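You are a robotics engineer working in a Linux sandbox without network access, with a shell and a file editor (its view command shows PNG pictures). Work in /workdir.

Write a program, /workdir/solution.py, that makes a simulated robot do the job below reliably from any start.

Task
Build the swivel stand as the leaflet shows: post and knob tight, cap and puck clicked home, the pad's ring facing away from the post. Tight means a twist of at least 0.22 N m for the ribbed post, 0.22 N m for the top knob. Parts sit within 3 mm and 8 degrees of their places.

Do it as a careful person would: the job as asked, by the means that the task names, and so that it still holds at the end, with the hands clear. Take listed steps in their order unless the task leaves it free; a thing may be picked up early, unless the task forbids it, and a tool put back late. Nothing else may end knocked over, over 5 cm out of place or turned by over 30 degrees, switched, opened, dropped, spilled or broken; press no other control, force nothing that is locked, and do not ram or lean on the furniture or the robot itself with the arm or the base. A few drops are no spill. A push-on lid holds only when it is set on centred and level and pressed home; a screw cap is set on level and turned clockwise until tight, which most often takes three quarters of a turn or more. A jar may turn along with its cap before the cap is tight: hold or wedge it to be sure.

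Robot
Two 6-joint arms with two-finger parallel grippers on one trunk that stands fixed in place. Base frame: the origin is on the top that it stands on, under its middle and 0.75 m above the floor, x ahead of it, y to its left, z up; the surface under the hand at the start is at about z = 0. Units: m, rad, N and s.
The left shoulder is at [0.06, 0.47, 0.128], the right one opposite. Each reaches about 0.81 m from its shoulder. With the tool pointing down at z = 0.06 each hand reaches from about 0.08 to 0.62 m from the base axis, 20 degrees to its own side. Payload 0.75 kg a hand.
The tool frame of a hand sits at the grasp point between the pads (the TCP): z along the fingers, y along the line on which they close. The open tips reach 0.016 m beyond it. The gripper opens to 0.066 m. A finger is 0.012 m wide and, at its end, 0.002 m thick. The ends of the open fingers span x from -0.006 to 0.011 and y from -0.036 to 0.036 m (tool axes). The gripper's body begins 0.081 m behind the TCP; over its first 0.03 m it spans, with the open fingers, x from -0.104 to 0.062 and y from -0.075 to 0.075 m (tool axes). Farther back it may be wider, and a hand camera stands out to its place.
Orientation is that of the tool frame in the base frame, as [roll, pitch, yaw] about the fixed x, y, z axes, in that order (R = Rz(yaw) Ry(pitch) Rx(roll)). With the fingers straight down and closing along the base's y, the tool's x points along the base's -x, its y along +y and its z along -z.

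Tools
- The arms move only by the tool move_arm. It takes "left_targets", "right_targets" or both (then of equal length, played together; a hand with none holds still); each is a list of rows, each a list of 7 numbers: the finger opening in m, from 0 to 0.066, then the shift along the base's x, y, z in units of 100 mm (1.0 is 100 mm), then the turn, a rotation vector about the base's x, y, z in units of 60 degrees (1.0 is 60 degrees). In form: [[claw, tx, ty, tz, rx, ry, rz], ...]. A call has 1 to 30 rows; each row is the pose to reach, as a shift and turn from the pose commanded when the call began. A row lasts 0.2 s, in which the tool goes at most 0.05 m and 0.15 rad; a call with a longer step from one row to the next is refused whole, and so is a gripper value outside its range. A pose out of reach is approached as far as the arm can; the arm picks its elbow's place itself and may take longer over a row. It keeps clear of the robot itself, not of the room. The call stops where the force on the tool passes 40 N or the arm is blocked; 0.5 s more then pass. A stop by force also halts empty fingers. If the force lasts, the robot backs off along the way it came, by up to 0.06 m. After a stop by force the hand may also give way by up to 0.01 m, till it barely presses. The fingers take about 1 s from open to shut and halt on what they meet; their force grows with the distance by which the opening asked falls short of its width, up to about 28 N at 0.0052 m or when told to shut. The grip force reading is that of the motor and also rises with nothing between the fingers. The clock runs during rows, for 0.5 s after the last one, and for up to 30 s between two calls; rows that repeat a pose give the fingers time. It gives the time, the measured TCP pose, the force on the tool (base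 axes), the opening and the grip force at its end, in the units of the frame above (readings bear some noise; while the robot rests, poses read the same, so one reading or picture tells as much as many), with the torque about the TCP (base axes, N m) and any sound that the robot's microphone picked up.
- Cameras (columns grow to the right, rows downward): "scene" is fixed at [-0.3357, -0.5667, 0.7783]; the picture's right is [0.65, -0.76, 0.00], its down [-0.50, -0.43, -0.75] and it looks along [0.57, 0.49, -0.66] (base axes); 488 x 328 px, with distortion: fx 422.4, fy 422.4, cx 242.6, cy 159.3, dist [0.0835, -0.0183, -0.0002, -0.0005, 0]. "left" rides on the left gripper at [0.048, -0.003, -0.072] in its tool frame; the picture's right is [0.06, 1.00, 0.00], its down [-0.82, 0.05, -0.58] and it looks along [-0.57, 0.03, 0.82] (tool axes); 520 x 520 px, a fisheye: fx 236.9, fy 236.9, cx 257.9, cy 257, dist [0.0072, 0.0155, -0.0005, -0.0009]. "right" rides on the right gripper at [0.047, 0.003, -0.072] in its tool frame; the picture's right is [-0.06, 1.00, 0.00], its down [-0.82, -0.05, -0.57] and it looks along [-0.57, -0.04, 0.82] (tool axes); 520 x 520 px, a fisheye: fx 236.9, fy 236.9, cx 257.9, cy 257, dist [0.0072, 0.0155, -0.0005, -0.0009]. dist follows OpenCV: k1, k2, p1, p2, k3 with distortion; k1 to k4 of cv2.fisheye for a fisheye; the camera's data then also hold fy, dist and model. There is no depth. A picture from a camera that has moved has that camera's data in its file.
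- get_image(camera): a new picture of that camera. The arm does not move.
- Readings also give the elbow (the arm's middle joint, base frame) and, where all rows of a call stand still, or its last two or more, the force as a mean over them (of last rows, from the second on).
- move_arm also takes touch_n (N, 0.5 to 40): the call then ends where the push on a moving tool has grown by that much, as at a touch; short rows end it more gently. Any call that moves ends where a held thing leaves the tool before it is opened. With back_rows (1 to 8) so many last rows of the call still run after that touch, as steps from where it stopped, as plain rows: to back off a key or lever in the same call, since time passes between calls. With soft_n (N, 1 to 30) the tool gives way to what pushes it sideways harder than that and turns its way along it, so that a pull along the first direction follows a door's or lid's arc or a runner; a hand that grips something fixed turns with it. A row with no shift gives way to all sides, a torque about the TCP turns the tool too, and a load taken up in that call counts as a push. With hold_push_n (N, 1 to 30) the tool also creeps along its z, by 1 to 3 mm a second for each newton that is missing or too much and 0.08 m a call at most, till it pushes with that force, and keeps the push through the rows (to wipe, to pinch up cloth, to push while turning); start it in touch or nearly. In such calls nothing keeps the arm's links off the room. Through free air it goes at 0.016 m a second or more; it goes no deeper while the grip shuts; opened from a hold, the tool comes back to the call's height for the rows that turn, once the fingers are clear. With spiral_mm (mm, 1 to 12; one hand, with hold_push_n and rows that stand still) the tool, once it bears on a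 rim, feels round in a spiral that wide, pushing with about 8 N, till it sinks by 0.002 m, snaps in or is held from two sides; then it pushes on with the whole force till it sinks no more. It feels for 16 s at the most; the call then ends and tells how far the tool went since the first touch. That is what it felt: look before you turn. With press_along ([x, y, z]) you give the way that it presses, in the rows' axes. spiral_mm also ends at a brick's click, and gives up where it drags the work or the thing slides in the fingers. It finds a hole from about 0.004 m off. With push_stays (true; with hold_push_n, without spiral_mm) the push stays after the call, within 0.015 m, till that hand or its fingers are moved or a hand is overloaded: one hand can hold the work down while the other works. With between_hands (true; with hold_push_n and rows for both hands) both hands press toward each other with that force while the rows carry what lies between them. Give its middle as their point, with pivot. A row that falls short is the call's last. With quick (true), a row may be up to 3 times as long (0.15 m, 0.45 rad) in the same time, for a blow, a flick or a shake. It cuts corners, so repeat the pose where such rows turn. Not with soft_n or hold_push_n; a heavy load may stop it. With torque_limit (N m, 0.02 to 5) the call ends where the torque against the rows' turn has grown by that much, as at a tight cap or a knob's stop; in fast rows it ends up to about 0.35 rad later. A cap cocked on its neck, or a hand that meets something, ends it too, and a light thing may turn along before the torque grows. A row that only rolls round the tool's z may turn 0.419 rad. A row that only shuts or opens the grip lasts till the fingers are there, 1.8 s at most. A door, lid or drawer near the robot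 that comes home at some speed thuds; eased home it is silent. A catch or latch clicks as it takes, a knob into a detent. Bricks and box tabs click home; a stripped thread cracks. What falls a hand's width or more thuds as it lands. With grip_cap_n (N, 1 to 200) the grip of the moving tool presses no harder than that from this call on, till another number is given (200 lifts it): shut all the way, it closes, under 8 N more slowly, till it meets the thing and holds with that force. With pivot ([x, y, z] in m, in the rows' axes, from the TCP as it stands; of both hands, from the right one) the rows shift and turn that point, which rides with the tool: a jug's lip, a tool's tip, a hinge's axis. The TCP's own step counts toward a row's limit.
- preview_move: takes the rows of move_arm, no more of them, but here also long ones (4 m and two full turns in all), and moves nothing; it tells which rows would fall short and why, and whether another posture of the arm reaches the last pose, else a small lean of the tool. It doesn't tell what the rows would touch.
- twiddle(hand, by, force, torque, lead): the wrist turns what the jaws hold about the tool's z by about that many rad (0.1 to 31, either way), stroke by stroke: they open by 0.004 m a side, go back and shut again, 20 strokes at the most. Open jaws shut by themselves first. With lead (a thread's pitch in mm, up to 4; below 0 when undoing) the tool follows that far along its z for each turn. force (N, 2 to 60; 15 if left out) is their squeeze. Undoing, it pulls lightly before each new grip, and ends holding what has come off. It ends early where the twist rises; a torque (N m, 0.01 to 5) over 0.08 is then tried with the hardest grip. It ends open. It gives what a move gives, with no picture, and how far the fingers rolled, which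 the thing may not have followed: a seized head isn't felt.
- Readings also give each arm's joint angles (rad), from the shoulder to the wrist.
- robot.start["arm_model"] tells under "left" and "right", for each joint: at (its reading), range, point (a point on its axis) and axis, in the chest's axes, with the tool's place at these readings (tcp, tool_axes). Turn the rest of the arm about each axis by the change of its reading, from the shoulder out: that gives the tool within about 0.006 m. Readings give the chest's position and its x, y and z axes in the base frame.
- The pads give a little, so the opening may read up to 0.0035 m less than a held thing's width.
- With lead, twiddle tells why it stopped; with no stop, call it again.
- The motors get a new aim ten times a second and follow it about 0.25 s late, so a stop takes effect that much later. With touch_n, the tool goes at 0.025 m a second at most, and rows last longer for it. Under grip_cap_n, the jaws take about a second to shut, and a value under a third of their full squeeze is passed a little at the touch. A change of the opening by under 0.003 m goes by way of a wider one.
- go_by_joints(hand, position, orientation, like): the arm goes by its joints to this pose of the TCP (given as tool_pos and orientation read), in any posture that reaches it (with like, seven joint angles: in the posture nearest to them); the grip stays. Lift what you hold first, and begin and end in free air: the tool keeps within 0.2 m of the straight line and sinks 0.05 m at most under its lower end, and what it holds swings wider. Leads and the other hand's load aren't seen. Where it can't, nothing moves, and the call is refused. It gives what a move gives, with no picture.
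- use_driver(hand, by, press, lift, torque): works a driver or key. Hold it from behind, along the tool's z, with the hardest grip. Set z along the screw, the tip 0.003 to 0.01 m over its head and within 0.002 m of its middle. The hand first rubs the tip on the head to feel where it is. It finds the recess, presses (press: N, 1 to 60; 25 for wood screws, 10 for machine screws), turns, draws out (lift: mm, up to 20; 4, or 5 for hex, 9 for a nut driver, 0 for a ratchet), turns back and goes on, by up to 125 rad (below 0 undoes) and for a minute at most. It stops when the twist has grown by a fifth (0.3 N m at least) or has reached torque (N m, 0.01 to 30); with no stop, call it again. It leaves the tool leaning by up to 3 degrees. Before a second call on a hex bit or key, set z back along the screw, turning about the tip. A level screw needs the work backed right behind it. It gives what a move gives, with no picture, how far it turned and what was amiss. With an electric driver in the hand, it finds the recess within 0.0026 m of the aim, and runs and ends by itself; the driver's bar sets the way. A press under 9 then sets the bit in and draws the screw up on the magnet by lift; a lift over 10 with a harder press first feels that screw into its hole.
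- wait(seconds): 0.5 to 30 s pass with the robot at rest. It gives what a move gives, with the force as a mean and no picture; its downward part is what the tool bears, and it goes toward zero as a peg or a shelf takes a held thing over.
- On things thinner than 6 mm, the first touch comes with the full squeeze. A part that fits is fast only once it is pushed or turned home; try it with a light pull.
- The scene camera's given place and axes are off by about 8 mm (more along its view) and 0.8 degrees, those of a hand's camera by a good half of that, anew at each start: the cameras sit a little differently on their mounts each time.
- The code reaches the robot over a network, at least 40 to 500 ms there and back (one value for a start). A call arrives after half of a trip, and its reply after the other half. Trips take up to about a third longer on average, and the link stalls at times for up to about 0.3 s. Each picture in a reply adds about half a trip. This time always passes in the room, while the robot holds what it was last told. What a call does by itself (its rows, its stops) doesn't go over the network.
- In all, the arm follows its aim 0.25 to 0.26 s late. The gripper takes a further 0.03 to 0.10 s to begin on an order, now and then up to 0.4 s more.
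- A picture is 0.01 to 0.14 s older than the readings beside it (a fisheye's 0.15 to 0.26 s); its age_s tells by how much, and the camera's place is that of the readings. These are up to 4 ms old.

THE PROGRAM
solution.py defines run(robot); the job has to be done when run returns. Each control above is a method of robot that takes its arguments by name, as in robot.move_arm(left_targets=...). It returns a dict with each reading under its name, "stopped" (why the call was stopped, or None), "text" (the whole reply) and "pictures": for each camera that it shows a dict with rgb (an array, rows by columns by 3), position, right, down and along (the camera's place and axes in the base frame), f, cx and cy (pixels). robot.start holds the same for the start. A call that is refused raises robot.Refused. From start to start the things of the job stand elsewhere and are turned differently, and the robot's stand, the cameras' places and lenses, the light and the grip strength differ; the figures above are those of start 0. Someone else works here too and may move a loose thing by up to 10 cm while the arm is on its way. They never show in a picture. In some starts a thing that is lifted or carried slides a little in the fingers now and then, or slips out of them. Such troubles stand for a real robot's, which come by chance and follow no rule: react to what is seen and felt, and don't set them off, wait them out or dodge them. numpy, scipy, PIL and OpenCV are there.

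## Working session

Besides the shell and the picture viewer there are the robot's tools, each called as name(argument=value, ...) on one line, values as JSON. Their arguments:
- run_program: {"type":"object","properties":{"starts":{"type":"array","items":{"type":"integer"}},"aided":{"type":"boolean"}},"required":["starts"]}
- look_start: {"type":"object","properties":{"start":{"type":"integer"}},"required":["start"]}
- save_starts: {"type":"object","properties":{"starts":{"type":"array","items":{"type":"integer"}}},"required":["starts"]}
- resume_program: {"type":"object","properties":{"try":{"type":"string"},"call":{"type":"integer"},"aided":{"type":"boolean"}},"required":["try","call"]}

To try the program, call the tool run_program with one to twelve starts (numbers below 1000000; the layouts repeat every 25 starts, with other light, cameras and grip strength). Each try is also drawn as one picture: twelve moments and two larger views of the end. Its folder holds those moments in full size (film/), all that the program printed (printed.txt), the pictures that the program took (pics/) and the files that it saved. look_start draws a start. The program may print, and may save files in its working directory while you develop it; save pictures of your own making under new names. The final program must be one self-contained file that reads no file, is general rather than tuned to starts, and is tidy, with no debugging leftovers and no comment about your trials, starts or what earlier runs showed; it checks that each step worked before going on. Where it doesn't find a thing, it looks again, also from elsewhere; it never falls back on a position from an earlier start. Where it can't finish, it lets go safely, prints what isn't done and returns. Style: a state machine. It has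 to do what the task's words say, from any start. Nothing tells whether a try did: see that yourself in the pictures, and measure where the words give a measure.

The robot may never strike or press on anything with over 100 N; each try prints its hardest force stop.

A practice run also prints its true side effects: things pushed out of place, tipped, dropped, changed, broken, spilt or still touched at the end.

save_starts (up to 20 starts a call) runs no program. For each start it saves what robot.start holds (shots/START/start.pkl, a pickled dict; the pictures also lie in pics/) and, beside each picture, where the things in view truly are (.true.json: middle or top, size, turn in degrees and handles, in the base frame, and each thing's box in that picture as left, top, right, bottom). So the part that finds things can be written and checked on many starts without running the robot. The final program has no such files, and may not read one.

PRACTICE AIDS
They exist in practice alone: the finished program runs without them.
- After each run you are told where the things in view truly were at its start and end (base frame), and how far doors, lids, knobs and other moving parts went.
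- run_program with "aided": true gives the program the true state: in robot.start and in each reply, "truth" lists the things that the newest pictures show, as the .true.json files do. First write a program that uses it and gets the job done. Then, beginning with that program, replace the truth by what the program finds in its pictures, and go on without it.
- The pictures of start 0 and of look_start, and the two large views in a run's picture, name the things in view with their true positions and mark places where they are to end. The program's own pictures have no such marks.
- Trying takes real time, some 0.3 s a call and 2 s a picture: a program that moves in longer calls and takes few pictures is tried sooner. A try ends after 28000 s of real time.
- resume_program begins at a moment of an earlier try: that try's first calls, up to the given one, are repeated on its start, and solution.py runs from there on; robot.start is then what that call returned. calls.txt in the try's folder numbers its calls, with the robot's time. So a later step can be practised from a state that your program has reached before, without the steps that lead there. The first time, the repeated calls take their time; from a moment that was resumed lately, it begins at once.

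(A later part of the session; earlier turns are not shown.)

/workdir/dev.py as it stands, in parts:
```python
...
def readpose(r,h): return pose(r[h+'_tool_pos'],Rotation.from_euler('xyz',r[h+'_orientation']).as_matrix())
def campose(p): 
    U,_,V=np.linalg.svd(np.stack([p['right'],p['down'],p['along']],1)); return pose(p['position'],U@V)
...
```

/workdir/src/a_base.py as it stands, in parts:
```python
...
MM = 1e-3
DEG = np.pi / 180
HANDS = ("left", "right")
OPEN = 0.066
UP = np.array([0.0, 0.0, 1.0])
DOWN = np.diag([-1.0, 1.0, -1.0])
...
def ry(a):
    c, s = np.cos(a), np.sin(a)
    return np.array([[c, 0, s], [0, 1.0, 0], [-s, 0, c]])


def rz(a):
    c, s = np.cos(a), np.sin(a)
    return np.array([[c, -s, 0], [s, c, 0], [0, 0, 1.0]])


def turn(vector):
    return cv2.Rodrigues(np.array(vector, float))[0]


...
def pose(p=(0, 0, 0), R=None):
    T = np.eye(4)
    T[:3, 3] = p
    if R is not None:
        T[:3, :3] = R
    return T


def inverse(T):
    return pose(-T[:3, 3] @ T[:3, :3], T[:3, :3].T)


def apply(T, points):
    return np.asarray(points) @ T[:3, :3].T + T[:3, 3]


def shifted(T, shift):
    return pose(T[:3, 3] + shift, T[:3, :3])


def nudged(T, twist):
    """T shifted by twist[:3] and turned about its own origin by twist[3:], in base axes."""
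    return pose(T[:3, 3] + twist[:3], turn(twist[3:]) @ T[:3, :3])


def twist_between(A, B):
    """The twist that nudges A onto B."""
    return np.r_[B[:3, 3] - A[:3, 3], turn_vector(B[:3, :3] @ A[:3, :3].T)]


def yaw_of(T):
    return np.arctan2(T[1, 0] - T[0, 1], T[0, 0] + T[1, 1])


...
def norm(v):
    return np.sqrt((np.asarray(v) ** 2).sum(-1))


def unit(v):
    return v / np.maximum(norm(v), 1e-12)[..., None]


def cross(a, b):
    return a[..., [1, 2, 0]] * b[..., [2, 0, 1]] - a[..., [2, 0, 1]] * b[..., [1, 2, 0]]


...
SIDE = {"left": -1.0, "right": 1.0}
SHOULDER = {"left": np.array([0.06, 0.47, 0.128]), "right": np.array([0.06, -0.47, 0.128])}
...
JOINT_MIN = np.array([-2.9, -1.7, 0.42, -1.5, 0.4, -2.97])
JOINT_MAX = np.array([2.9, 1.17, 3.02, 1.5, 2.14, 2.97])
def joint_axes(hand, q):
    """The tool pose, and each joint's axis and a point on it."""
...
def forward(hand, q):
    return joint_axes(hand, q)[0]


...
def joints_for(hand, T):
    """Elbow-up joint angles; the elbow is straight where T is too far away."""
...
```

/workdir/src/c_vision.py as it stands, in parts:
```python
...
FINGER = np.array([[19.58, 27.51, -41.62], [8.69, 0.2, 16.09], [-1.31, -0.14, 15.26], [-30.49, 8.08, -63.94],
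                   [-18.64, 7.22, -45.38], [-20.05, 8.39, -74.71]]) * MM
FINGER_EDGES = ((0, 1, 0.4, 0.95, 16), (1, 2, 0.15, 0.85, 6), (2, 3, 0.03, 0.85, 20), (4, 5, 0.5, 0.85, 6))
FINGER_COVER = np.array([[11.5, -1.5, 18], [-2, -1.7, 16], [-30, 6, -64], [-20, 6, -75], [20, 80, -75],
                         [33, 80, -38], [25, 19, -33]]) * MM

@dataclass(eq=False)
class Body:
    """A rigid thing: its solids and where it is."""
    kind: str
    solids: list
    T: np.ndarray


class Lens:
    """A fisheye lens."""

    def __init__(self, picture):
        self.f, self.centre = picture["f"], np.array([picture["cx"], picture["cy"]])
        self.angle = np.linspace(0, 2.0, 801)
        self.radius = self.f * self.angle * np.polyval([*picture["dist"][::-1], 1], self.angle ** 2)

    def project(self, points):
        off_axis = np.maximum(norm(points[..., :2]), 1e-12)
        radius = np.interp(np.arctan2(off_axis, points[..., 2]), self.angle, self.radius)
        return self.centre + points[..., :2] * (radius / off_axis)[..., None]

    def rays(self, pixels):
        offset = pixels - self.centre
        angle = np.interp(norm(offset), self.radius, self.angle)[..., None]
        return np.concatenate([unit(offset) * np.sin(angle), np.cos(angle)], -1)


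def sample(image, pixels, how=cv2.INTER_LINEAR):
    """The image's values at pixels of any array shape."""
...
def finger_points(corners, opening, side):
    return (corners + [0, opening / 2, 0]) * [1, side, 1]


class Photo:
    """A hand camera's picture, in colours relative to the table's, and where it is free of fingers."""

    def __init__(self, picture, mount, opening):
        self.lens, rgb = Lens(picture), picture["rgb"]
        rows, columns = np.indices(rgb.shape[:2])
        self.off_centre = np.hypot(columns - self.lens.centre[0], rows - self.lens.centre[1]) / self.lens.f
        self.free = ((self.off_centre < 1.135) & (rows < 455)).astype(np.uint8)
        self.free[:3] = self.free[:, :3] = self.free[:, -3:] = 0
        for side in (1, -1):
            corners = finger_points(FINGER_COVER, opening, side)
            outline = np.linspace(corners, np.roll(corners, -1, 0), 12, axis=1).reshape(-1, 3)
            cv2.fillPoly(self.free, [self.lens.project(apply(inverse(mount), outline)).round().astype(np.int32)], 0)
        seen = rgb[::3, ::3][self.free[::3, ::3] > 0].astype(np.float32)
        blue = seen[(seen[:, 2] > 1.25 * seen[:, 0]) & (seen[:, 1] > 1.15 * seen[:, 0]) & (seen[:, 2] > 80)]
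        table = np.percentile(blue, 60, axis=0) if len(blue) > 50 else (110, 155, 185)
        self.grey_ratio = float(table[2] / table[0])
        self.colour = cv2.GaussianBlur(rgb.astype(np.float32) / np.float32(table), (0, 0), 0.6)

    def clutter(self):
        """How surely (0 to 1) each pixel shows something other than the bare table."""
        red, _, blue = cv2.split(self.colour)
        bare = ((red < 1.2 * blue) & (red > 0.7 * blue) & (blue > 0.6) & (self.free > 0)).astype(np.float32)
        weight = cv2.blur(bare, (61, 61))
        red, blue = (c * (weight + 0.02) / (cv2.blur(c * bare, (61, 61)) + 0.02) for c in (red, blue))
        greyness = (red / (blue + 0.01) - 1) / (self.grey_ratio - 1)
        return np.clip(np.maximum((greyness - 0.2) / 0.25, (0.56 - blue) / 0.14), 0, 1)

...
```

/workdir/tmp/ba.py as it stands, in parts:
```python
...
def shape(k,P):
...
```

```bash
cd /workdir && export OPENBLAS_NUM_THREADS=1 && cat > tmp/k.py <<'E'
import sys; sys.path.insert(0,'/workdir')
from dev import *
import json
M=pickle.load(open(f'runs/005_start0/moves.pkl','rb'))
Q=np.array([np.delete(m['read']['right_joint angles'],2) for m in M[2:42]]);Q2=np.array([joints_for('right',readpose(m['read'],'right')) for m in M[2:42]])
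print(np.c_[(Q-Q[0])*1e3,(Q2-Q[0])*1e3].round(1)[:24])
print(np.array([np.r_[m['read']['left_tool_pos'],m['read']['left_orientation'],m['read']['left_joint angles']] for m in M[2:62:6]])*1e3)
for s in range(25):
    r=pickle.load(open(f'shots/{s}/start.pkl','rb'))
    T={t['name']:t for t in json.load(open(f'shots/{s}/pics/000_scene.true.json'))['things']}
    print(s,*[np.round(r[h+'_tool_pos'],2) for h in HANDS],*[np.round(r[h+'_orientation'],2) for h in HANDS],(inverse(readpose(r,'left'))@campose(r['pictures']['left']))[:3,3]*1e3,T['round base plate']['centre'][:2],T['base cover']['centre'][:2])
E
python tmp/k.py
```

```text
[[  0.    0.    0.    0.    0.    0.   -0.4  -0.3  -0.2   0.    0.2   1.6]
 [  0.    0.   -2.    0.    0.    0.   -0.1   0.6  -2.3   0.    1.3   1.9]
 [  0.    2.   -2.    0.    0.    0.    0.3  -0.5  -0.9  -1.   -1.6   2.5]
 [  0.    2.   -4.    0.    0.    0.    0.8   0.9  -4.1  -1.    0.2   2.9]
 [ -3.    7.  -11.    0.    4.    0.   -2.8   5.5 -11.1  -1.4   3.6   2.4]
 [ -8.    9.  -20.    0.   11.   -5.   -9.    9.2 -20.    0.   10.3  -6.1]
 [-12.   12.  -28.    0.   14.  -10.  -12.3  12.3 -28.8  -1.8  15.2  -9.2]
 [-15.   16.  -30.    0.   16.  -14.  -16.   14.6 -30.4  -0.   15.2 -13.2]
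 [-22.   19.  -37.    0.   16.  -19.  -20.8  19.8 -36.7  -1.9  15.5 -17.8]
 [-24.   22.  -41.    0.   18.  -22.  -23.4  20.9 -38.8  -1.9  16.5 -20.3]
 [-24.   22.  -41.    0.   18.  -22.  -23.9  21.4 -39.5  -1.9  16.7 -20.9]
 [-24.   22.  -41.    0.   13.  -22.  -24.2  22.1 -40.   -1.6  11.1 -21.2]
 [-24.   22.  -41.    0.   13.  -22.  -24.3  22.6 -40.5  -1.6  11.  -21.3]
 [-21.   22.  -39.    0.   13.  -19.  -21.   23.1 -38.3  -1.   11.9 -18. ]
 [-19.   22.  -34.    0.   11.  -17.  -19.7  23.  -34.7  -0.9  13.  -16.7]
 [-15.   22.  -30.    0.   11.  -12.  -15.   21.9 -29.2  -1.7  10.5  -9.8]
 [-10.   22.  -27.    0.   11.   -7.  -10.3  22.  -25.7  -0.2   8.6  -7.4]
 [-10.   22.  -27.    0.   11.   -7.  -10.1  21.9 -25.5  -0.2   8.6  -5.2]
 [ -7.   22.  -27.    0.   14.   -3.   -6.6  21.8 -26.3   0.   14.   -3.7]
 [ -3.   22.  -39.    0.   18.   -1.   -2.8  22.2 -37.8  -1.6  18.9   2.3]
 [ -1.   29.  -56.    0.   25.    0.   -2.1  27.5 -52.8  -1.4  23.2   2.9]
 [ -1.   33.  -58.    0.   27.    2.   -0.1  31.9 -57.3  -1.8  24.3   4.9]
 [  0.   40.  -72.    0.   30.    4.    0.6  39.6 -71.4  -1.3  29.8   5.4]
 [  2.   45.  -77.    0.   32.    6.    2.3  44.9 -77.5  -1.7  31.5   7.2]]
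[[  300.4   398.3   254.7 -3126.      0.   3141.    278.   -358.      0.   1847.     16.   1649.    278. ]
 [  300.1   398.8   254.7 -3126.      0.   3141.    276.   -358.      0.   1848.     16.   1649.    278. ]
 [  299.9   398.9   254.7 -3126.      0.  -3140.    276.   -360.      0.   1848.     16.   1649.    278. ]
 [  299.7   399.    254.7 -3124.      0.  -3140.    276.   -360.      0.   1848.     16.   1649.    278. ]
 [  299.6   399.1   254.7 -3124.      0.  -3140.    276.   -361.      0.   1848.     16.   1649.    278. ]
 [  299.2   399.    254.9 -3124.      0.  -3140.    274.   -361.      0.   1850.     17.   1649.    276. ]
 [  299.1   399.1   255.  -3124.      0.  -3140.    274.   -361.      0.   1850.     17.   1649.    276. ]
 [  299.    399.2   255.  -3124.      0.  -3140.    274.   -361.      0.   1850.     17.   1649.    276. ]
 [  298.9   399.3   255.2 -3124.      0.  -3140.    274.   -363.      0.   1850.     17.   1649.    276. ]
 [  298.8   399.4   255.4 -3124.      2.  -3140.    274.   -363.      0.   1850.     17.   1649.    276. ]]
0 [0.34 0.1  0.21] [ 0.4  -0.25  0.21] [ 3.12 -0.01  3.14] [-3.13 -0.02 -3.14] [ 47.16  -3.77 -70.32] [0.176, 0.155] [0.227, 0.424]
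1 [0.29 0.01 0.21] [ 0.28 -0.31  0.32] [ 3.12 -0.01  3.13] [-3.13 -0.02 -3.14] [ 47.58  -1.75 -70.68] [0.392, 0.036] [0.309, 0.423]
2 [ 0.29 -0.01  0.21] [ 0.32 -0.27  0.3 ] [ 3.12 -0.01  3.14] [-3.13 -0.01 -3.14] [ 48.41  -3.43 -70.95] [0.35, -0.02] [0.208, 0.365]
3 [0.29 0.2  0.31] [ 0.34 -0.07  0.21] [ 3.13 -0.01  3.14] [-3.12 -0.01 -3.13] [ 47.54  -4.11 -70.7 ] [0.311, 0.035] [0.435, 0.455]
4 [0.34 0.07 0.21] [ 0.29 -0.2   0.27] [ 3.12 -0.01  3.14] [-3.13 -0.01 -3.14] [ 46.47  -2.9  -70.83] [0.308, 0.009] [0.133, 0.313]
5 [0.3  0.18 0.26] [ 0.35 -0.05  0.21] [ 3.12 -0.01  3.14] [-3.12 -0.01 -3.13] [ 47.37  -3.83 -70.42] [0.202, 0.157] [0.243, 0.46]
6 [0.39 0.47 0.2 ] [ 0.34 -0.45  0.31] [ 3.14 -0.02 -3.14] [-3.14 -0.02 -3.14] [ 47.7   -2.26 -70.82] [0.307, 0.028] [0.383, 0.414]
7 [0.34 0.08 0.21] [ 0.3  -0.19  0.25] [ 3.12 -0.01  3.14] [-3.13 -0.01 -3.14] [ 46.96  -3.97 -70.74] [0.278, -0.009] [0.251, 0.406]
8 [0.34 0.1  0.21] [ 0.3  -0.18  0.27] [ 3.12 -0.01  3.14] [-3.13 -0.01 -3.14] [ 46.37  -3.12 -70.42] [0.35, 0.058] [0.332, 0.353]
9 [0.35 0.07 0.21] [ 0.29 -0.21  0.29] [ 3.12 -0.02  3.13] [-3.13 -0.01 -3.14] [ 46.9   -3.3  -70.54] [0.299, 0.051] [0.175, 0.309]
10 [0.35 0.05 0.21] [ 0.33 -0.26  0.27] [ 3.12 -0.01  3.14] [-3.13 -0.02 -3.14] [ 47.19  -3.98 -70.58] [0.303, 0.052] [0.132, 0.266]
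11 [0.39 0.47 0.2 ] [ 0.34 -0.37  0.31] [ 3.14 -0.02  3.14] [-3.14 -0.02 -3.14] [ 47.84  -3.46 -70.61] [0.162, 0.007] [0.347, 0.371]
12 [0.34 0.09 0.24] [ 0.36 -0.21  0.21] [ 3.12 -0.01  3.14] [-3.13 -0.02 -3.14] [ 48.48  -2.82 -70.99] [0.363, -0.003] [0.231, 0.386]
13 [0.34 0.09 0.21] [ 0.39 -0.27  0.21] [ 3.12 -0.01  3.14] [-3.13 -0.02 -3.14] [ 47.88  -2.32 -70.79] [0.256, 0.081] [0.441, 0.434]
14 [0.32 0.14 0.26] [ 0.33 -0.13  0.21] [ 3.13 -0.01  3.14] [-3.12 -0.01 -3.13] [ 48.38  -2.66 -70.88] [0.305, 0.037] [0.253, 0.358]
15 [0.35 0.04 0.21] [ 0.33 -0.37  0.33] [ 3.12 -0.01  3.14] [-3.14 -0.02  3.14] [ 46.32  -3.02 -70.52] [0.322, -0.082] [0.175, 0.329]
16 [ 0.29 -0.01  0.21] [ 0.41 -0.4   0.26] [ 3.12 -0.01  3.13] [-3.14 -0.02 -3.14] [ 46.74  -2.8  -70.67] [0.3, 0.029] [0.354, 0.35]
17 [0.34 0.08 0.21] [ 0.3  -0.19  0.26] [ 3.12 -0.01  3.14] [-3.13 -0.01 -3.14] [ 47.27  -2.12 -70.6 ] [0.133, 0.045] [0.253, 0.493]
18 [ 0.29 -0.01  0.21] [ 0.31 -0.38  0.28] [ 3.12 -0.01  3.13] [-3.14 -0.02 -3.14] [ 48.62  -2.71 -70.49] [0.206, 0.024] [0.223, 0.397]
19 [0.29 0.01 0.21] [ 0.3  -0.29  0.34] [ 3.12 -0.01  3.13] [-3.13 -0.01 -3.14] [ 46.37  -2.84 -70.61] [0.294, -0.065] [0.271, 0.362]
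20 [0.35 0.04 0.21] [ 0.3  -0.18  0.25] [ 3.12 -0.01  3.13] [-3.12 -0.01 -3.14] [ 48.36  -2.62 -70.69] [0.263, 0.035] [0.235, 0.401]
21 [0.29 0.01 0.23] [ 0.3  -0.29  0.31] [ 3.12 -0.01  3.13] [-3.13 -0.01 -3.14] [ 47.06  -2.19 -70.95] [0.189, -0.003] [0.241, 0.392]
22 [0.35 0.06 0.21] [ 0.33 -0.25  0.27] [ 3.12 -0.01  3.14] [-3.13 -0.01 -3.14] [ 47.08  -1.97 -70.8 ] [0.348, 0.006] [0.356, 0.413]
23 [0.39 0.47 0.2 ] [ 0.27 -0.23  0.31] [ 3.14 -0.02 -3.14] [-3.13 -0.01 -3.14] [ 47.77  -3.92 -70.71] [0.407, 0.001] [0.225, 0.458]
24 [0.29 0.   0.21] [ 0.28 -0.21  0.31] [ 3.12 -0.01  3.14] [-3.13 -0.01 -3.14] [ 47.69  -2.   -70.68] [0.342, 0.062] [0.334, 0.347]
```

```bash
cd /workdir && export OPENBLAS_NUM_THREADS=1 && python - <<'E'
import re
s=open('src/c_vision.py').read()
old=s[s.index('@dataclass(eq=False)\nclass Body'):s.index('class Lens')]
new='''@dataclass(eq=False)
class Body:
    """A rigid thing: its solids, and its pose on its parent (the table, another body or an arm)."""
    kind: str
    solids: list
    local: np.ndarray
    parent: object = None
    slot: slice = None

    @property
    def T(self):
        return self.parent.T @ self.local if self.parent else self.local

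    def effect(self):
        return adjoint(self.T)

    def correct(self, step):
        self.local = self.local @ pose(step[:3], turn(step[3:]))


'''
s=s.replace(old,new)
s=s.replace('''class Photo:''','''def find_mount(picture, given, opening):
    """The camera's true pose in the tool frame, from where the fingers' outlines lie in its picture."""
    lens, blue = Lens(picture), picture["rgb"][..., 2].astype(np.float32)
    points, tangents = [], []
    for side in (1, -1):
        corners = finger_points(FINGER, opening, side)
        for a, b, first, last, count in FINGER_EDGES:
            points += [corners[a] + t * (corners[b] - corners[a]) for t in np.linspace(first, last, count)]
            tangents += [side * (corners[b] - corners[a])] * count
    points, tangents = np.array(points), np.array(tangents)

    def outline(twist, shift=0.0):
        return lens.project(apply(inverse(nudged(given, twist)), points + shift))

    twist, prior = np.zeros(6), np.diag(1 / np.repeat([4 * MM, 0.006], 3) ** 2)
    outward = unit(outline(twist, 1e-3 * tangents) - outline(twist))[:, ::-1] * [-1, 1]
    shifts = np.array(list(itertools.product(np.arange(-14, 15) * MM, repeat=3)))
    pixels, soft = outline(twist, -shifts[:, None]), cv2.GaussianBlur(np.minimum(blue, 120), (0, 0), 2)
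    twist[:3] = shifts[(sample(soft, pixels + 3 * outward) - sample(soft, pixels - 3 * outward)).sum(1).argmax()]
    sharp = cv2.GaussianBlur(blue, (0, 0), 0.7)
    for reach in (10, 6, 3, 2):
        track = outline(twist)[:, None] + np.arange(-reach, reach + 0.01, 0.25)[:, None] * outward[:, None]
        slope = sample(sharp, track + 0.75 * outward[:, None]) - sample(sharp, track - 0.75 * outward[:, None])
        found = track[np.arange(len(track)), slope.argmax(1)]
        for _ in range(6):
            errors = ((outline(twist) - found) * outward).sum(1) / 0.4
            J = np.array([((outline(twist + d) - outline(twist)) * outward).sum(1) / 0.4e-6 for d in np.eye(6) * 1e-6])
            weighted = J * (slope.max(1) > 20) / (1 + errors ** 2)
            twist = twist - np.linalg.solve(weighted @ J.T + prior, weighted @ errors + prior @ twist)
    return nudged(given, twist)


class Photo:''')
open('src/c_vision.py','w').write(s)
s=open('src/a_base.py').read()
s=s.replace('''def yaw_of(T):''','''def skew(v):
    return np.array([[0.0, -v[2], v[1]], [v[2], 0, -v[0]], [-v[1], v[0], 0]])


def adjoint(T):
    """Turns a twist in the frame T into one about the base's origin."""
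    A = np.kron(np.eye(2), T[:3, :3])
    A[:3, 3:] = skew(T[:3, 3]) @ T[:3, :3]
    return A


def yaw_of(T):''')
open('src/a_base.py','w').write(s)
E
cat > src/d_arm.py <<'E'


# ---------------------------------------------------------------- arms

SLACK = np.array([6.0, 11, 11, 16, 8, 8]) * 1e-3
STIFFNESS = np.array([100.0, 170, 150, 20, 40, 9])
ROW_SHIFT, ROW_TURN, MAX_ROWS = 0.046, 0.138, 30


class Setback(Exception):
    """A step did not go as planned; the state machine looks again and tries anew."""


def camera_pose(picture):
    u, _, v = np.linalg.svd(np.stack([picture["right"], picture["down"], picture["along"]], 1))
    return pose(picture["position"], u @ v)


class Arm:
    """One arm: its readings, the errors between them and the truth, and the play that friction causes."""
    parent = None

    def __init__(self, robot, hand):
        self.robot, self.hand, self.slot = robot, hand, None
        self.offsets, self.drift, self.base = np.zeros(6), np.zeros(6), np.eye(4)
        self.read(robot.start)
        picture = robot.start["pictures"][hand]
        self.given_mount = inverse(forward(hand, self.q)) @ camera_pose(picture)
        self.mount = find_mount(picture, self.given_mount, self.width)
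        self.aim, self.opening = self.q.copy(), OPEN
        self.bias, self.slack = np.zeros(6), SLACK.copy()

    # ---- from readings to the truth

    def true_pose(self, q):
        return self.base @ forward(self.hand, q + self.offsets + self.drift)

    def joints(self, T):
        """The joint readings at which the tool truly is at T."""
        return joints_for(self.hand, inverse(self.base) @ T) - self.offsets - self.drift

    def margin(self, T):
        """How far (rad) the tightest joint is from its limit; below zero T is out of reach."""
        q = self.joints(T)
        return min((q - JOINT_MIN).min(), (JOINT_MAX - q).min())

    def effect(self, q=None):
        _, axes, points = joint_axes(self.hand, (self.q if q is None else q) + self.offsets + self.drift)
        joints = adjoint(self.base) @ np.vstack([cross(points, axes).T, axes.T])
        return np.hstack([joints, joints, adjoint(self.base @ pose(SHOULDER[self.hand]))])

    def correct(self, step):
        shoulder = SHOULDER[self.hand]
        self.offsets, self.drift = self.offsets + step[:6], self.drift + step[6:12]
        self.base = self.base @ pose(shoulder + step[12:15], turn(step[15:])) @ pose(-shoulder)
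        self.T = self.true_pose(self.q)

    def read(self, reply):
        R = Rotation.from_euler("xyz", reply[f"{self.hand}_orientation"]).as_matrix()
        self.reply, self.width = reply, reply[f"{self.hand}_grip_width"]
        self.q = joints_for(self.hand, pose(reply[f"{self.hand}_tool_pos"], R))
        self.T = self.true_pose(self.q)

    def photograph(self):
        picture = self.robot.get_image(camera=self.hand)["pictures"][self.hand]
        self.q = joints_for(self.hand, camera_pose(picture) @ inverse(self.given_mount))
        self.T = self.true_pose(self.q)
        return Photo(picture, self)

    # ---- moving

    def send(self, aims, pace=1.0, rest=2, **options):
        """Command a polyline of joint angles, eased at both ends, and then rest for some rows."""
        aims = np.vstack([self.aim, aims])
        poses = [forward(self.hand, aim) for aim in aims]
        steps = np.array([twist_between(a, b) for a, b in zip(poses, poses[1:])])
        times = np.r_[0, np.cumsum(np.maximum(norm(steps[:, :3]) / ROW_SHIFT, norm(steps[:, 3:]) / ROW_TURN) + 1e-9)]
        speeds = np.ones(1)
        while speeds.sum() * 0.2 * pace < times[-1]:
            ramp = np.arange(len(speeds) + 1)
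            speeds = np.minimum(1 + 2 * np.minimum(ramp, ramp[::-1]), 5)
        marks = np.cumsum(np.r_[speeds, np.zeros(rest)]) / speeds.sum() * times[-1]
        rows = np.stack([np.interp(marks, times, column) for column in aims.T], 1)
        for first in range(0, len(rows), MAX_ROWS):
            start, part = forward(self.hand, self.aim), rows[first:first + MAX_ROWS]
            twists = np.array([twist_between(start, forward(self.hand, aim)) for aim in part])
            targets = np.c_[np.full(len(part), self.opening), twists[:, :3] * 10, twists[:, 3:] / (60 * DEG)]
            self.read(self.robot.move_arm(**{f"{self.hand}_targets": targets.tolist()}, **options))
            self.aim = part[-1].copy()
            if self.reply["stopped"]:
                self.aim = self.q + self.bias
                raise Setback(f"the {self.hand} arm stopped: {self.reply['stopped']}")

    def follow(self, path, pace=1.0, rest=2, free=True):
        """Take the joints through the path, each led by its friction; in free air, learn that lead."""
        start, place, aim, aims = self.q, self.q, self.aim, []
        heading, run = np.zeros(6), np.zeros(6)
        for q in path:
            moves = abs(q - place) > (1e-6 if q is path[-1] else 0.003)
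            way = np.where(moves, np.sign(q - place), heading)
            lead = self.bias + way * self.slack
            if not aims:
                aims.append(np.where(moves, place + lead, aim))
            run = np.where(way == heading, run, 0) + moves * abs(q - place)
            heading, place, aim = way, np.where(moves, q, place), np.where(moves, q + lead, aim)
            aims.append(aim)
        self.send(aims, pace, rest)
        trace_move(self, start, path[-1], heading, run, free)  # DEV
        if free and rest:
            self.learn_friction(heading, run, abs(self.q - start).max())

    def learn_friction(self, heading, run, travel):
        surprise = self.aim - self.q - self.bias - heading * self.slack
        long_way = min(1.0, travel / 0.3)
        self.bias += surprise * abs(heading) * (0.4 + 0.6 * long_way)
        self.slack = np.clip(self.slack + heading * surprise * 0.4 * (1 - long_way), 0.3 * SLACK, 2.5 * SLACK)

    def line(self, q, T):
        """Joint angles along the straight way from the posture q to the pose T."""
        goal = self.joints(T)
        unrolled = [self.true_pose(np.r_[end[:5], 0]) for end in (q, goal)]
        twist = twist_between(*unrolled)
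        count = int(max(norm(twist[:3]) / 0.02, norm(twist[3:]) / 0.1, abs(goal[5] - q[5]) / 0.15)) + 1
        return [np.r_[self.joints(nudged(unrolled[0], share * twist))[:5], q[5] + share * (goal[5] - q[5])]
                for share in np.arange(1, count + 1) / count]

    def go(self, *poses, pace=1.0, rest=2):
        path = [self.q]
        for T in poses:
            path += self.line(path[-1], T)
        self.follow(path[1:], pace, rest)

    def trim(self, T, point, level=0.6 * MM):
        """The posture that brings a point of the tool to its place at T by moving as few joints as will do."""
        here = pose(apply(self.T, point), self.T[:3, :3])
        weights = 1 / np.array([0.2 * MM, 0.2 * MM, level, 0.008, 0.008, 0.008])
        J = weights[:, None] * (adjoint(pose(-here[:3, 3])) @ self.effect()[:, :6])
        error = weights * twist_between(here, pose(apply(T, point), T[:3, :3]))
        loaded = np.clip((self.aim - self.q - self.bias) / self.slack, -1, 1)
        choices = []
        for used in itertools.product((0, 1), repeat=6):
            step = np.linalg.lstsq(J * used, error, rcond=1e-9)[0] * used
            scatter = used * norm(J.T) * (0.5e-3 + 0.06 * self.slack * abs(np.sign(step) - loaded))
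            choices.append((norm(J @ step - error) ** 2 + norm(scatter) ** 2, step))
        return self.q + min(choices[1:], key=lambda choice: choice[0])[1]

    def miss(self, T, point=(0, 0, 0)):
        """How far a point of the tool is from its place at T: sideways and in height."""
        error = apply(self.T, point) - apply(T, point)
        return norm(error[:2]), abs(error[2])

    def settle(self, T, within, point=(0, 0, 0.012), level=1.0 * MM, tries=8):
        for _ in range(tries):
            sideways, height = self.miss(T, point)
            if sideways < within and height < level and norm(twist_between(self.T, T)[3:]) < 0.015:
                return True
            self.follow([self.trim(T, point, level * 0.2 * MM / within)], rest=1)
        return False

    def open_to(self, opening, rest=0):
        self.opening = float(np.clip(opening, 0, OPEN))
        self.send([self.aim], rest=rest)

    def anchor(self):
        """Command the present pose outright, so that the aim is known exactly."""
        T = forward(self.hand, self.aim)
        self.read(self.robot.go_by_joints(hand=self.hand, position=T[:3, 3].tolist(),
                                          orientation=Rotation.from_matrix(T[:3, :3]).as_euler("xyz").tolist(),
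                                          like=np.insert(self.aim, 2, 0).tolist()))
E
python - <<'E'
s=open('/workdir/src/c_vision.py').read()
s=s.replace('''    def __init__(self, picture, mount, opening):
        self.lens, rgb = Lens(picture), picture["rgb"]
        rows, columns = np.indices(rgb.shape[:2])
        self.off_centre = np.hypot(columns - self.lens.centre[0], rows - self.lens.centre[1]) / self.lens.f
        self.free = ((self.off_centre < 1.135) & (rows < 455)).astype(np.uint8)''','''    def __init__(self, picture, arm):
        self.arm, self.q, self.lens, rgb = arm, arm.q, Lens(picture), picture["rgb"]
        self.rgb = rgb  # DEV
        rows, columns = np.indices(rgb.shape[:2])
        off_centre = np.hypot(columns - self.lens.centre[0], rows - self.lens.centre[1]) / self.lens.f
        self.free = ((off_centre < 1.135) & (rows < 455)).astype(np.uint8)''')
s=s.replace('''finger_points(FINGER_COVER, opening, side)
            outline = np.linspace(corners, np.roll(corners, -1, 0), 12, axis=1).reshape(-1, 3)
            cv2.fillPoly(self.free, [self.lens.project(apply(inverse(mount), outline)).round().astype(np.int32)], 0)''','''apply(inverse(arm.mount), finger_points(FINGER_COVER, arm.width, side))
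            outline = np.linspace(corners, np.roll(corners, -1, 0), 12, axis=1).reshape(-1, 3)
            cv2.fillPoly(self.free, [self.lens.project(outline).round().astype(np.int32)], 0)''')
s=s.replace('''    def clutter(self):''','''    @property
    def camera(self):
        return self.arm.true_pose(self.q) @ self.arm.mount

    def clutter(self):''')
open('/workdir/src/c_vision.py','w').write(s)
E
cat >> dev.py <<'E'
MOVES=[]
def trace_move(arm,start,goal,heading,run,free):
    MOVES.append(dict(h=arm.hand,start=start,goal=goal,heading=heading,run=run,free=free,q=arm.q,aim=arm.aim.copy(),bias=arm.bias.copy(),slack=arm.slack.copy(),F=np.r_[arm.reply[arm.hand+'_force'],arm.reply[arm.hand+'_torque']],t=arm.reply['clock']))
class Rec:
    "records every call, so that a try can be replayed offline"
    def __init__(s,robot,n=0):
        s.r=robot; s.start=robot.start; s.Refused=robot.Refused; s.n=n; s.f=open('rec.pkl','wb'); s.truth=robot.start.get('truth'); s.dump('start',{},robot.start)
    def dump(s,name,kw,r):
        r=dict(r); r['pictures']={c:{**p,'rgb':cv2.imencode('.png',p['rgb'])[1]} for c,p in (r.get('pictures') or {}).items()}
        pickle.dump((s.n,name,kw,r),s.f); s.f.flush()
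    def __getattr__(s,name):
        if name.startswith('_') or name in('r',): raise AttributeError(name)
        def call(**kw):
            r=getattr(s.r,name)(**kw); s.n+=1; s.dump(name,kw,r)
            if r.get('truth'): s.truth=r['truth']
            return r
        return call
    def __getstate__(s): return {'n':s.n}
    def __setstate__(s,d): s.__dict__.update(d)
def load_rec(d):
    f=open(d+'/rec.pkl','rb'); out=[]
    while True:
        try: out.append(pickle.load(f))
        except Exception: return out
def decoded(r):
    r=dict(r); r['pictures']={c:{**p,'rgb':cv2.imdecode(p['rgb'],1)} for c,p in r['pictures'].items()}; return r
class Replay:
    Refused=KeyError
    def __init__(s,d,n=None):
        s.L=load_rec(d); s.start=decoded(s.L[0][3]); s.n0=s.L[0][0]; s.n=s.n0 if n is None else n
    def __getattr__(s,name):
        if name.startswith('_') or name=='L': raise AttributeError(name)
        def call(**kw):
            s.n+=1; n,nm,k,r=s.L[s.n-s.n0]; assert nm==name,(n,nm,name); return decoded(r)
        return call
E
cat > solution.py <<'E'
import sys; sys.path.insert(0,'/workdir')
from dev import *
def down(x,y,z,yaw=0,tilt=0): return pose((x,y,z),rz(yaw*DEG)@ry(-tilt*DEG)@DOWN)
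SURVEY=((0.20,0.10,0.21,-80,0),(0.32,0.0,0.2,-60,0),(0.44,0.10,0.21,0,8),(0.46,0.28,0.2,-60,0),(0.47,0.42,0.21,20,8),(0.30,0.44,0.21,70,0),(0.33,0.22,0.22,0,0),(0.17,0.24,0.2,-50,0))
def run(robot):
    robot=Rec(robot); A={h:Arm(robot,h) for h in HANDS}
    for h in HANDS:
        A[h].anchor(); print(h,'anchor',(A[h].aim-A[h].q)*1e3,A[h].reply['clock'])
    def park(h): s=-SIDE[h]; A[h].go(down(.28,s*.5,.25))
    park('right')
    rng=np.random.default_rng(0)
    for h in HANDS:
        s=-SIDE[h]; a=A[h]
        for x,y,z,yaw,tilt in SURVEY:
            T=down(x,s*y,z,s*yaw,tilt); assert a.margin(T)>0; a.go(T); a.photograph()
        for k in range(5):
            T=down(rng.uniform(.2,.35),s*rng.uniform(.03,.25),0.18,-s*rng.uniform(0,90))
            a.go(shifted(T,UP*.03),T); out=[]
            for rep in range(2):
                for it in range(8):
                    m=a.miss(T,(0,0,.012)); out.append(f'{m[0]*1e3:.1f}')
                    if m[0]<.3*MM and m[1]<1.5*MM: break
                    a.follow([a.trim(T,(0,0,.012),1*MM)],rest=1)
                out.append('|'); T=shifted(T,np.r_[rng.normal(0,.001,2),-.006])
            print(h[0],*out)
        park(h)
    pickle.dump(MOVES,open('moves.pkl','wb'))
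E
python - <<'E'
import sys; sys.path.insert(0,'/workdir')
from solution import *
class R: start=pickle.load(open('/workdir/shots/3/start.pkl','rb'))
MT=pickle.load(open('/workdir/tmp/mounts.pkl','rb'))
for s in range(25):
  R.start=pickle.load(open(f'/workdir/shots/{s}/start.pkl','rb'))
  for h in HANDS:
    t=time.time(); a=Arm(R,h); d=twist_between(campose(MT[s,h]),a.mount)*1e3
    if abs(d[:3]-[-2.9,0,-.2]).max()>.5 or s<2: print(s,h,d,time.time()-t)
for x,y,z,yaw,tilt in SURVEY: print(a.joints(down(x,-y,z,-yaw,tilt)))
E
```

```text
0 left [-3.03 -0.02 -0.26 -0.22  1.9  -0.26] 0.4178907871246338
0 right [-3.08  0.09 -0.31  0.54  3.01  0.78] 0.2757847309112549
1 left [-3.03  0.03 -0.42  0.53  2.69  0.01] 0.2748594284057617
1 right [-3.16 -0.06 -0.37 -0.56  3.56 -0.04] 0.27212071418762207
12 right [-3.13 -0.74 -0.72 -2.49  2.94 -7.63] 0.30121612548828125
[ 1.21  0.12  1.48  0.    1.54 -0.19]
[1.07 0.79 0.42 0.   1.92 0.02]
[ 0.81  0.6   0.75 -0.1   1.69  0.79]
[ 0.44  0.29  1.28  0.    1.57 -0.6 ]
[ 0.15  0.1   1.52 -0.07  1.41  0.51]
[ 0.12 -0.39  2.02  0.    1.51  1.35]
[0.75 0.03 1.56 0.   1.55 0.75]
[ 1.12 -0.34  2.01  0.    1.47  0.25]
```

```bash
cd /workdir && sed -i 's/(0.32,0.0,0.2,-60,0)/(0.31,0.04,0.2,-50,0)/; s/(0.44,0.10,0.21,0,8)/(0.43,0.12,0.21,0,8)/' solution.py
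```

```text
(no output)
```

run_program(starts=[1,2,3,6], aided=true)

```text
start 1: the program ran to its end; ended at 282 s after 188 calls; force stops 0; side effects: none; picture: runs/008_start1/film.png
truly, at the start (base frame, m): round base plate middle [0.392, 0.036, 0.03], turned 174.0 degrees; steel slug middle [0.208, 0.173, 0.007], turned -177.0 degrees; steel slug middle [0.262, 0.221, 0.007], turned -149.0 degrees; steel slug middle [0.262, 0.115, 0.007], turned 103.0 degrees; steel slug middle [0.151, 0.007, 0.007], turned 18.0 degrees; base cover middle [0.309, 0.423, 0.017], turned 131.0 degrees; silver trim ring middle [0.275, 0.286, 0.004], turned 152.0 degrees; white glide ring middle [0.083, -0.117, 0.004], turned 90.0 degrees; white glide ring middle [0.449, -0.227, 0.004], turned -179.0 degrees; two armed collar middle [0.315, -0.166, 0.017], turned 130.0 degrees; pinned link middle [0.208, -0.395, 0.014], turned -108.0 degrees; pad socket middle [0.41, -0.084, 0.018], turned -64.0 degrees; ring marked pad middle [0.405, -0.343, 0.069], turned -90.0 degrees; watch cradle middle [0.52, -0.334, 0.013], turned 179.0 degrees; ribbed post middle [0.117, 0.181, 0.043], turned 135.0 degrees; top knob middle [0.33, -0.276, 0.01], turned -149.0 degrees
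truly, at the end (base frame, m): round base plate middle [0.392, 0.036, 0.03], turned 174.0 degrees; steel slug middle [0.208, 0.173, 0.007], turned -177.0 degrees; steel slug middle [0.262, 0.221, 0.007], turned -149.0 degrees; steel slug middle [0.262, 0.115, 0.007], turned 103.0 degrees; steel slug middle [0.151, 0.007, 0.007], turned 18.0 degrees; base cover middle [0.309, 0.423, 0.017], turned 131.0 degrees; silver trim ring middle [0.275, 0.286, 0.004], turned 152.0 degrees; white glide ring middle [0.083, -0.117, 0.004], turned 90.0 degrees; white glide ring middle [0.449, -0.227, 0.004], turned -179.0 degrees; two armed collar middle [0.315, -0.166, 0.017], turned 130.0 degrees; pinned link middle [0.208, -0.395, 0.014], turned -108.0 degrees; pad socket middle [0.41, -0.084, 0.018], turned -64.0 degrees; ring marked pad middle [0.405, -0.343, 0.069], turned -90.0 degrees; watch cradle middle [0.52, -0.334, 0.013], turned 179.0 degrees; ribbed post middle [0.117, 0.181, 0.043], turned 135.0 degrees; top knob middle [0.33, -0.276, 0.01], turned -149.0 degrees
left anchor [ 0.5  -8.09 -1.65 -1.32 -1.    0.3 ] 1.5
right anchor [-2.23 -3.   -0.26  2.74  0.11 -1.41] 2.5
l 7.3 5.2 0.7 2.0 1.2 1.5 0.5 0.3 | 1.3 1.2 0.6 0.5 0.5 1.5 1.5 0.7 |
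l 0.5 1.3 0.5 0.8 0.8 1.1 2.8 1.3 | 0.3 0.4 0.3 |
l 1.9 0.5 1.9 2.4 1.0 1.1 0.3 | 0.3 2.0 1.1 0.8 0.7 1.4 0.3 0.8 |
l 1.0 1.7 1.8 1.2 0.7 1.0 1.1 0.8 | 2.3 1.2 0.9 0.6 1.1 0.6 1.1 0.5 |
l 3.1 0.9 0.9 0.1 | 0.4 1.7 0.6 0.3 0.3 0.8 0.7 0.2 |
r 7.3 4.5 1.5 1.5 1.2 0.9 3.2 0.6 | 2.1 0.4 0.5 1.0 0.8 0.6 1.2 0.5 |
r 1.3 1.1 0.2 0.4 0.6 1.9 1.7 2.0 | 1.5 1.4 1.8 0.7 0.8 1.2 0.6 0.3 |
r 0.4 0.5 1.3 0.2 | 0.8 0.7 1.7 1.3 0.8 0.4 0.5 1.6 |
r 1.4 0.8 1.0 1.6 0.4 0.1 1.0 0.8 | 1.3 0.4 0.6 0.4 0.8 1.5 0.6 0.7 |
r 1.0 1.8 1.2 0.4 0.5 0.7 1.8 1.1 | 2.0 1.1 0.7 1.7 1.0 1.0 0.8 1.2 |

start 2: the program ran to its end; ended at 252 s after 167 calls; force stops 0; side effects: none; picture: runs/008_start2/film.png
truly, at the start (base frame, m): round base plate middle [0.35, -0.02, 0.03], turned 176.0 degrees; steel slug middle [0.413, 0.213, 0.007], turned 89.0 degrees; steel slug middle [0.452, 0.262, 0.007], turned 67.0 degrees; steel slug middle [0.126, 0.004, 0.007], turned -96.0 degrees; steel slug middle [0.228, 0.113, 0.007], turned -94.0 degrees; base cover middle [0.208, 0.365, 0.017], turned 97.0 degrees; silver trim ring middle [0.166, -0.092, 0.004], turned -109.0 degrees; white glide ring middle [0.329, -0.26, 0.004], turned -33.0 degrees; white glide ring middle [0.237, -0.13, 0.004], turned 16.0 degrees; two armed collar middle [0.535, -0.32, 0.017], turned -44.0 degrees; pinned link middle [0.451, -0.53, 0.014], turned -125.0 degrees; pad socket middle [0.434, -0.166, 0.018], turned 120.0 degrees; ring marked pad middle [0.405, -0.393, 0.069], turned -90.0 degrees; watch cradle middle [0.141, -0.361, 0.013], turned 30.0 degrees; ribbed post middle [0.365, 0.129, 0.043], turned -168.0 degrees; top knob middle [0.119, -0.283, 0.01], turned -90.0 degrees
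truly, at the end (base frame, m): round base plate middle [0.35, -0.02, 0.03], turned 176.0 degrees; steel slug middle [0.413, 0.213, 0.007], turned 89.0 degrees; steel slug middle [0.452, 0.262, 0.007], turned 67.0 degrees; steel slug middle [0.126, 0.004, 0.007], turned -96.0 degrees; steel slug middle [0.228, 0.113, 0.007], turned -94.0 degrees; base cover middle [0.208, 0.365, 0.017], turned 97.0 degrees; silver trim ring middle [0.166, -0.092, 0.004], turned -109.0 degrees; white glide ring middle [0.329, -0.26, 0.004], turned -33.0 degrees; white glide ring middle [0.237, -0.13, 0.004], turned 16.0 degrees; two armed collar middle [0.535, -0.32, 0.017], turned -44.0 degrees; pinned link middle [0.451, -0.53, 0.014], turned -125.0 degrees; pad socket middle [0.434, -0.166, 0.018], turned 120.0 degrees; ring marked pad middle [0.405, -0.393, 0.069], turned -90.0 degrees; watch cradle middle [0.141, -0.361, 0.013], turned 30.0 degrees; ribbed post middle [0.365, 0.129, 0.043], turned -168.0 degrees; top knob middle [0.119, -0.283, 0.01], turned -90.0 degrees
left anchor [  0.2  -15.57 -16.07  -1.67   7.51   0.94] 1.7
right anchor [ 1.71 -3.1  -1.05 -0.04 -0.85 -0.26] 2.7
l 5.0 5.6 0.9 1.0 1.5 1.0 0.4 0.3 | 0.7 1.3 2.0 1.1 0.4 1.4 1.2 0.4 |
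l 2.7 1.5 0.7 1.8 0.5 0.8 0.2 | 0.5 0.7 1.6 1.0 0.7 1.7 0.5 0.6 |
l 3.4 1.1 1.1 1.3 1.1 0.4 0.3 0.6 | 0.8 0.3 1.1 1.1 0.9 0.6 1.2 1.1 |
l 1.2 0.2 | 1.0 0.9 0.7 0.4 0.7 0.7 1.0 2.5 |
l 0.4 0.2 | 0.3 2.0 0.9 1.4 1.7 0.2 |
r 7.2 6.0 2.1 1.4 0.2 | 1.5 0.5 1.8 0.8 1.2 0.8 1.3 0.5 |
r 1.1 0.8 1.5 0.3 0.2 | 1.5 0.5 1.2 1.1 1.0 1.2 1.4 0.7 |
r 3.7 1.5 1.1 1.6 3.6 1.1 1.6 0.9 | 1.9 0.8 1.5 0.4 0.6 1.2 1.0 0.6 |
r 5.2 1.4 1.3 0.1 | 0.7 0.2 |
r 2.0 1.6 1.2 0.6 0.8 1.1 0.3 0.8 | 3.0 1.9 1.0 0.6 0.9 0.4 0.4 1.4 |

start 3: the program ran to its end; ended at 229 s after 179 calls; force stops 0; side effects: none; picture: runs/008_start3/film.png
truly, at the start (base frame, m): round base plate middle [0.311, 0.035, 0.03], turned 32.0 degrees; steel slug middle [0.307, 0.328, 0.007], turned -65.0 degrees; steel slug middle [0.535, 0.278, 0.007], turned 54.0 degrees; steel slug middle [0.296, 0.173, 0.007], turned -87.0 degrees; steel slug middle [0.398, 0.226, 0.007], turned 150.0 degrees; base cover middle [0.435, 0.455, 0.017], turned -177.0 degrees; silver trim ring middle [0.189, 0.329, 0.004], turned -164.0 degrees; white glide ring middle [0.115, -0.06, 0.004], turned -65.0 degrees; white glide ring middle [0.271, 0.252, 0.004], turned 104.0 degrees; two armed collar middle [0.296, -0.169, 0.017], turned -62.0 degrees; pinned link middle [0.203, -0.209, 0.014], turned -92.0 degrees; pad socket middle [0.399, -0.118, 0.018], turned -20.0 degrees; ring marked pad middle [0.405, -0.343, 0.069], turned -90.0 degrees; watch cradle middle [0.136, -0.336, 0.013], turned -93.0 degrees; ribbed post middle [0.167, 0.098, 0.043], turned 104.0 degrees; top knob middle [0.317, -0.32, 0.01], turned -106.0 degrees
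truly, at the end (base frame, m): round base plate middle [0.311, 0.035, 0.03], turned 32.0 degrees; steel slug middle [0.307, 0.328, 0.007], turned -65.0 degrees; steel slug middle [0.535, 0.278, 0.007], turned 54.0 degrees; steel slug middle [0.296, 0.173, 0.007], turned -87.0 degrees; steel slug middle [0.398, 0.226, 0.007], turned 150.0 degrees; base cover middle [0.435, 0.455, 0.017], turned -177.0 degrees; silver trim ring middle [0.189, 0.329, 0.004], turned -164.0 degrees; white glide ring middle [0.115, -0.06, 0.004], turned -65.0 degrees; white glide ring middle [0.271, 0.252, 0.004], turned 104.0 degrees; two armed collar middle [0.296, -0.169, 0.017], turned -62.0 degrees; pinned link middle [0.203, -0.209, 0.014], turned -92.0 degrees; pad socket middle [0.399, -0.118, 0.018], turned -20.0 degrees; ring marked pad middle [0.405, -0.343, 0.069], turned -90.0 degrees; watch cradle middle [0.136, -0.336, 0.013], turned -93.0 degrees; ribbed post middle [0.167, 0.098, 0.043], turned 104.0 degrees; top knob middle [0.317, -0.32, 0.01], turned -106.0 degrees
left anchor [ 0.   -5.13 -0.69 -0.42  0.18 -0.05] 1.4
right anchor [ 0.24 -7.58 -9.51  0.58  2.68  0.55] 2.2
l 6.8 4.9 0.7 1.2 0.2 | 0.4 1.9 0.2 |
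l 1.4 1.0 1.5 0.9 0.3 | 0.9 1.9 1.0 0.7 0.9 1.2 0.3 0.6 |
l 2.4 0.5 1.9 1.2 1.5 1.0 1.1 0.3 | 0.5 1.3 1.5 1.0 0.5 0.6 0.4 1.8 |
l 0.9 0.9 0.5 0.5 1.3 0.4 1.0 1.4 | 0.6 1.1 0.6 1.3 1.4 1.9 1.2 0.7 |
l 1.3 0.8 0.8 0.2 | 0.5 0.6 1.7 1.3 0.7 0.6 1.0 0.8 |
r 6.9 6.1 1.2 1.3 1.2 0.6 1.2 1.3 | 2.6 0.9 0.7 0.6 0.9 0.4 0.3 1.1 |
r 0.5 0.1 1.3 0.9 2.6 1.3 1.8 0.8 | 1.6 0.5 1.9 0.7 1.5 1.5 0.4 0.3 |
r 2.4 0.7 0.4 0.5 0.7 1.5 0.5 1.1 | 1.9 2.2 0.2 |
r 0.9 0.3 0.7 0.6 0.5 1.2 0.3 | 0.7 1.1 0.9 1.5 0.7 1.7 1.3 0.5 |
r 1.0 0.5 1.3 1.5 1.5 0.4 1.9 2.0 | 3.2 1.4 1.5 1.6 0.4 2.0 1.9 1.7 |

start 6: the program ran to its end; ended at 263 s after 154 calls; force stops 0; side effects: none; picture: runs/008_start6/film.png
truly, at the start (base frame, m): round base plate middle [0.307, 0.028, 0.03], turned -90.0 degrees; steel slug middle [0.282, -0.138, 0.007], turned 121.0 degrees; steel slug middle [0.098, 0.256, 0.007], turned -59.0 degrees; steel slug middle [0.183, -0.037, 0.007], turned -35.0 degrees; steel slug middle [0.139, 0.039, 0.007], turned -130.0 degrees; base cover middle [0.383, 0.414, 0.017], turned 128.0 degrees; silver trim ring middle [0.281, 0.205, 0.004], turned -149.0 degrees; white glide ring middle [0.369, -0.172, 0.004], turned 118.0 degrees; white glide ring middle [0.229, -0.378, 0.004], turned 100.0 degrees; two armed collar middle [0.051, -0.113, 0.017], turned -6.0 degrees; pinned link middle [0.303, -0.311, 0.014], turned 178.0 degrees; pad socket middle [0.353, -0.241, 0.018], turned -13.0 degrees; ring marked pad middle [0.405, -0.343, 0.069], turned -90.0 degrees; watch cradle middle [0.523, -0.256, 0.013], turned 143.0 degrees; ribbed post middle [0.372, 0.142, 0.043], turned -117.0 degrees; top knob middle [0.125, -0.244, 0.01], turned 124.0 degrees
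truly, at the end (base frame, m): round base plate middle [0.307, 0.028, 0.03], turned -90.0 degrees; steel slug middle [0.282, -0.138, 0.007], turned 121.0 degrees; steel slug middle [0.098, 0.256, 0.007], turned -59.0 degrees; steel slug middle [0.183, -0.037, 0.007], turned -35.0 degrees; steel slug middle [0.139, 0.039, 0.007], turned -130.0 degrees; base cover middle [0.383, 0.414, 0.017], turned 128.0 degrees; silver trim ring middle [0.281, 0.205, 0.004], turned -149.0 degrees; white glide ring middle [0.369, -0.172, 0.004], turned 118.0 degrees; white glide ring middle [0.229, -0.378, 0.004], turned 100.0 degrees; two armed collar middle [0.051, -0.113, 0.017], turned -6.0 degrees; pinned link middle [0.303, -0.311, 0.014], turned 178.0 degrees; pad socket middle [0.353, -0.241, 0.018], turned -13.0 degrees; ring marked pad middle [0.405, -0.343, 0.069], turned -90.0 degrees; watch cradle middle [0.523, -0.256, 0.013], turned 143.0 degrees; ribbed post middle [0.372, 0.142, 0.043], turned -117.0 degrees; top knob middle [0.125, -0.244, 0.01], turned 124.0 degrees
left anchor [-0.19 -4.9  -1.21 -2.19  1.12  1.17] 1.6
right anchor [-0.65 -3.95 -0.29  0.64 -0.82 -0.47] 2.8
l 8.6 6.0 1.5 1.6 2.2 1.1 1.0 0.2 | 0.5 2.1 0.9 1.3 1.3 0.4 1.9 0.6 |
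l 1.3 0.8 0.7 0.8 0.8 1.2 1.3 1.5 | 1.0 0.4 0.6 1.2 1.5 0.4 1.2 1.4 |
l 2.1 1.7 1.4 2.4 0.5 0.1 | 0.6 1.7 0.8 0.5 0.2 |
l 1.0 1.5 0.7 1.0 1.4 0.7 0.4 0.3 | 1.4 0.4 0.1 |
l 0.8 0.4 0.6 0.1 | 0.4 1.0 0.2 |
r 8.5 4.2 1.3 1.1 0.2 | 1.7 1.4 2.2 1.0 1.7 0.7 0.9 0.7 |
r 0.2 | 1.6 1.2 0.2 |
r 2.9 2.5 1.2 1.5 1.6 1.8 0.9 1.5 | 0.5 1.3 1.6 0.9 0.3 |
r 1.8 0.7 1.7 1.8 0.3 0.4 1.2 0.7 | 0.9 0.8 0.5 1.2 0.8 0.6 1.3 0.7 |
r 3.6 1.9 0.8 1.7 0.7 0.1 | 2.0 1.3 0.5 0.6 0.6 0.2 |
```

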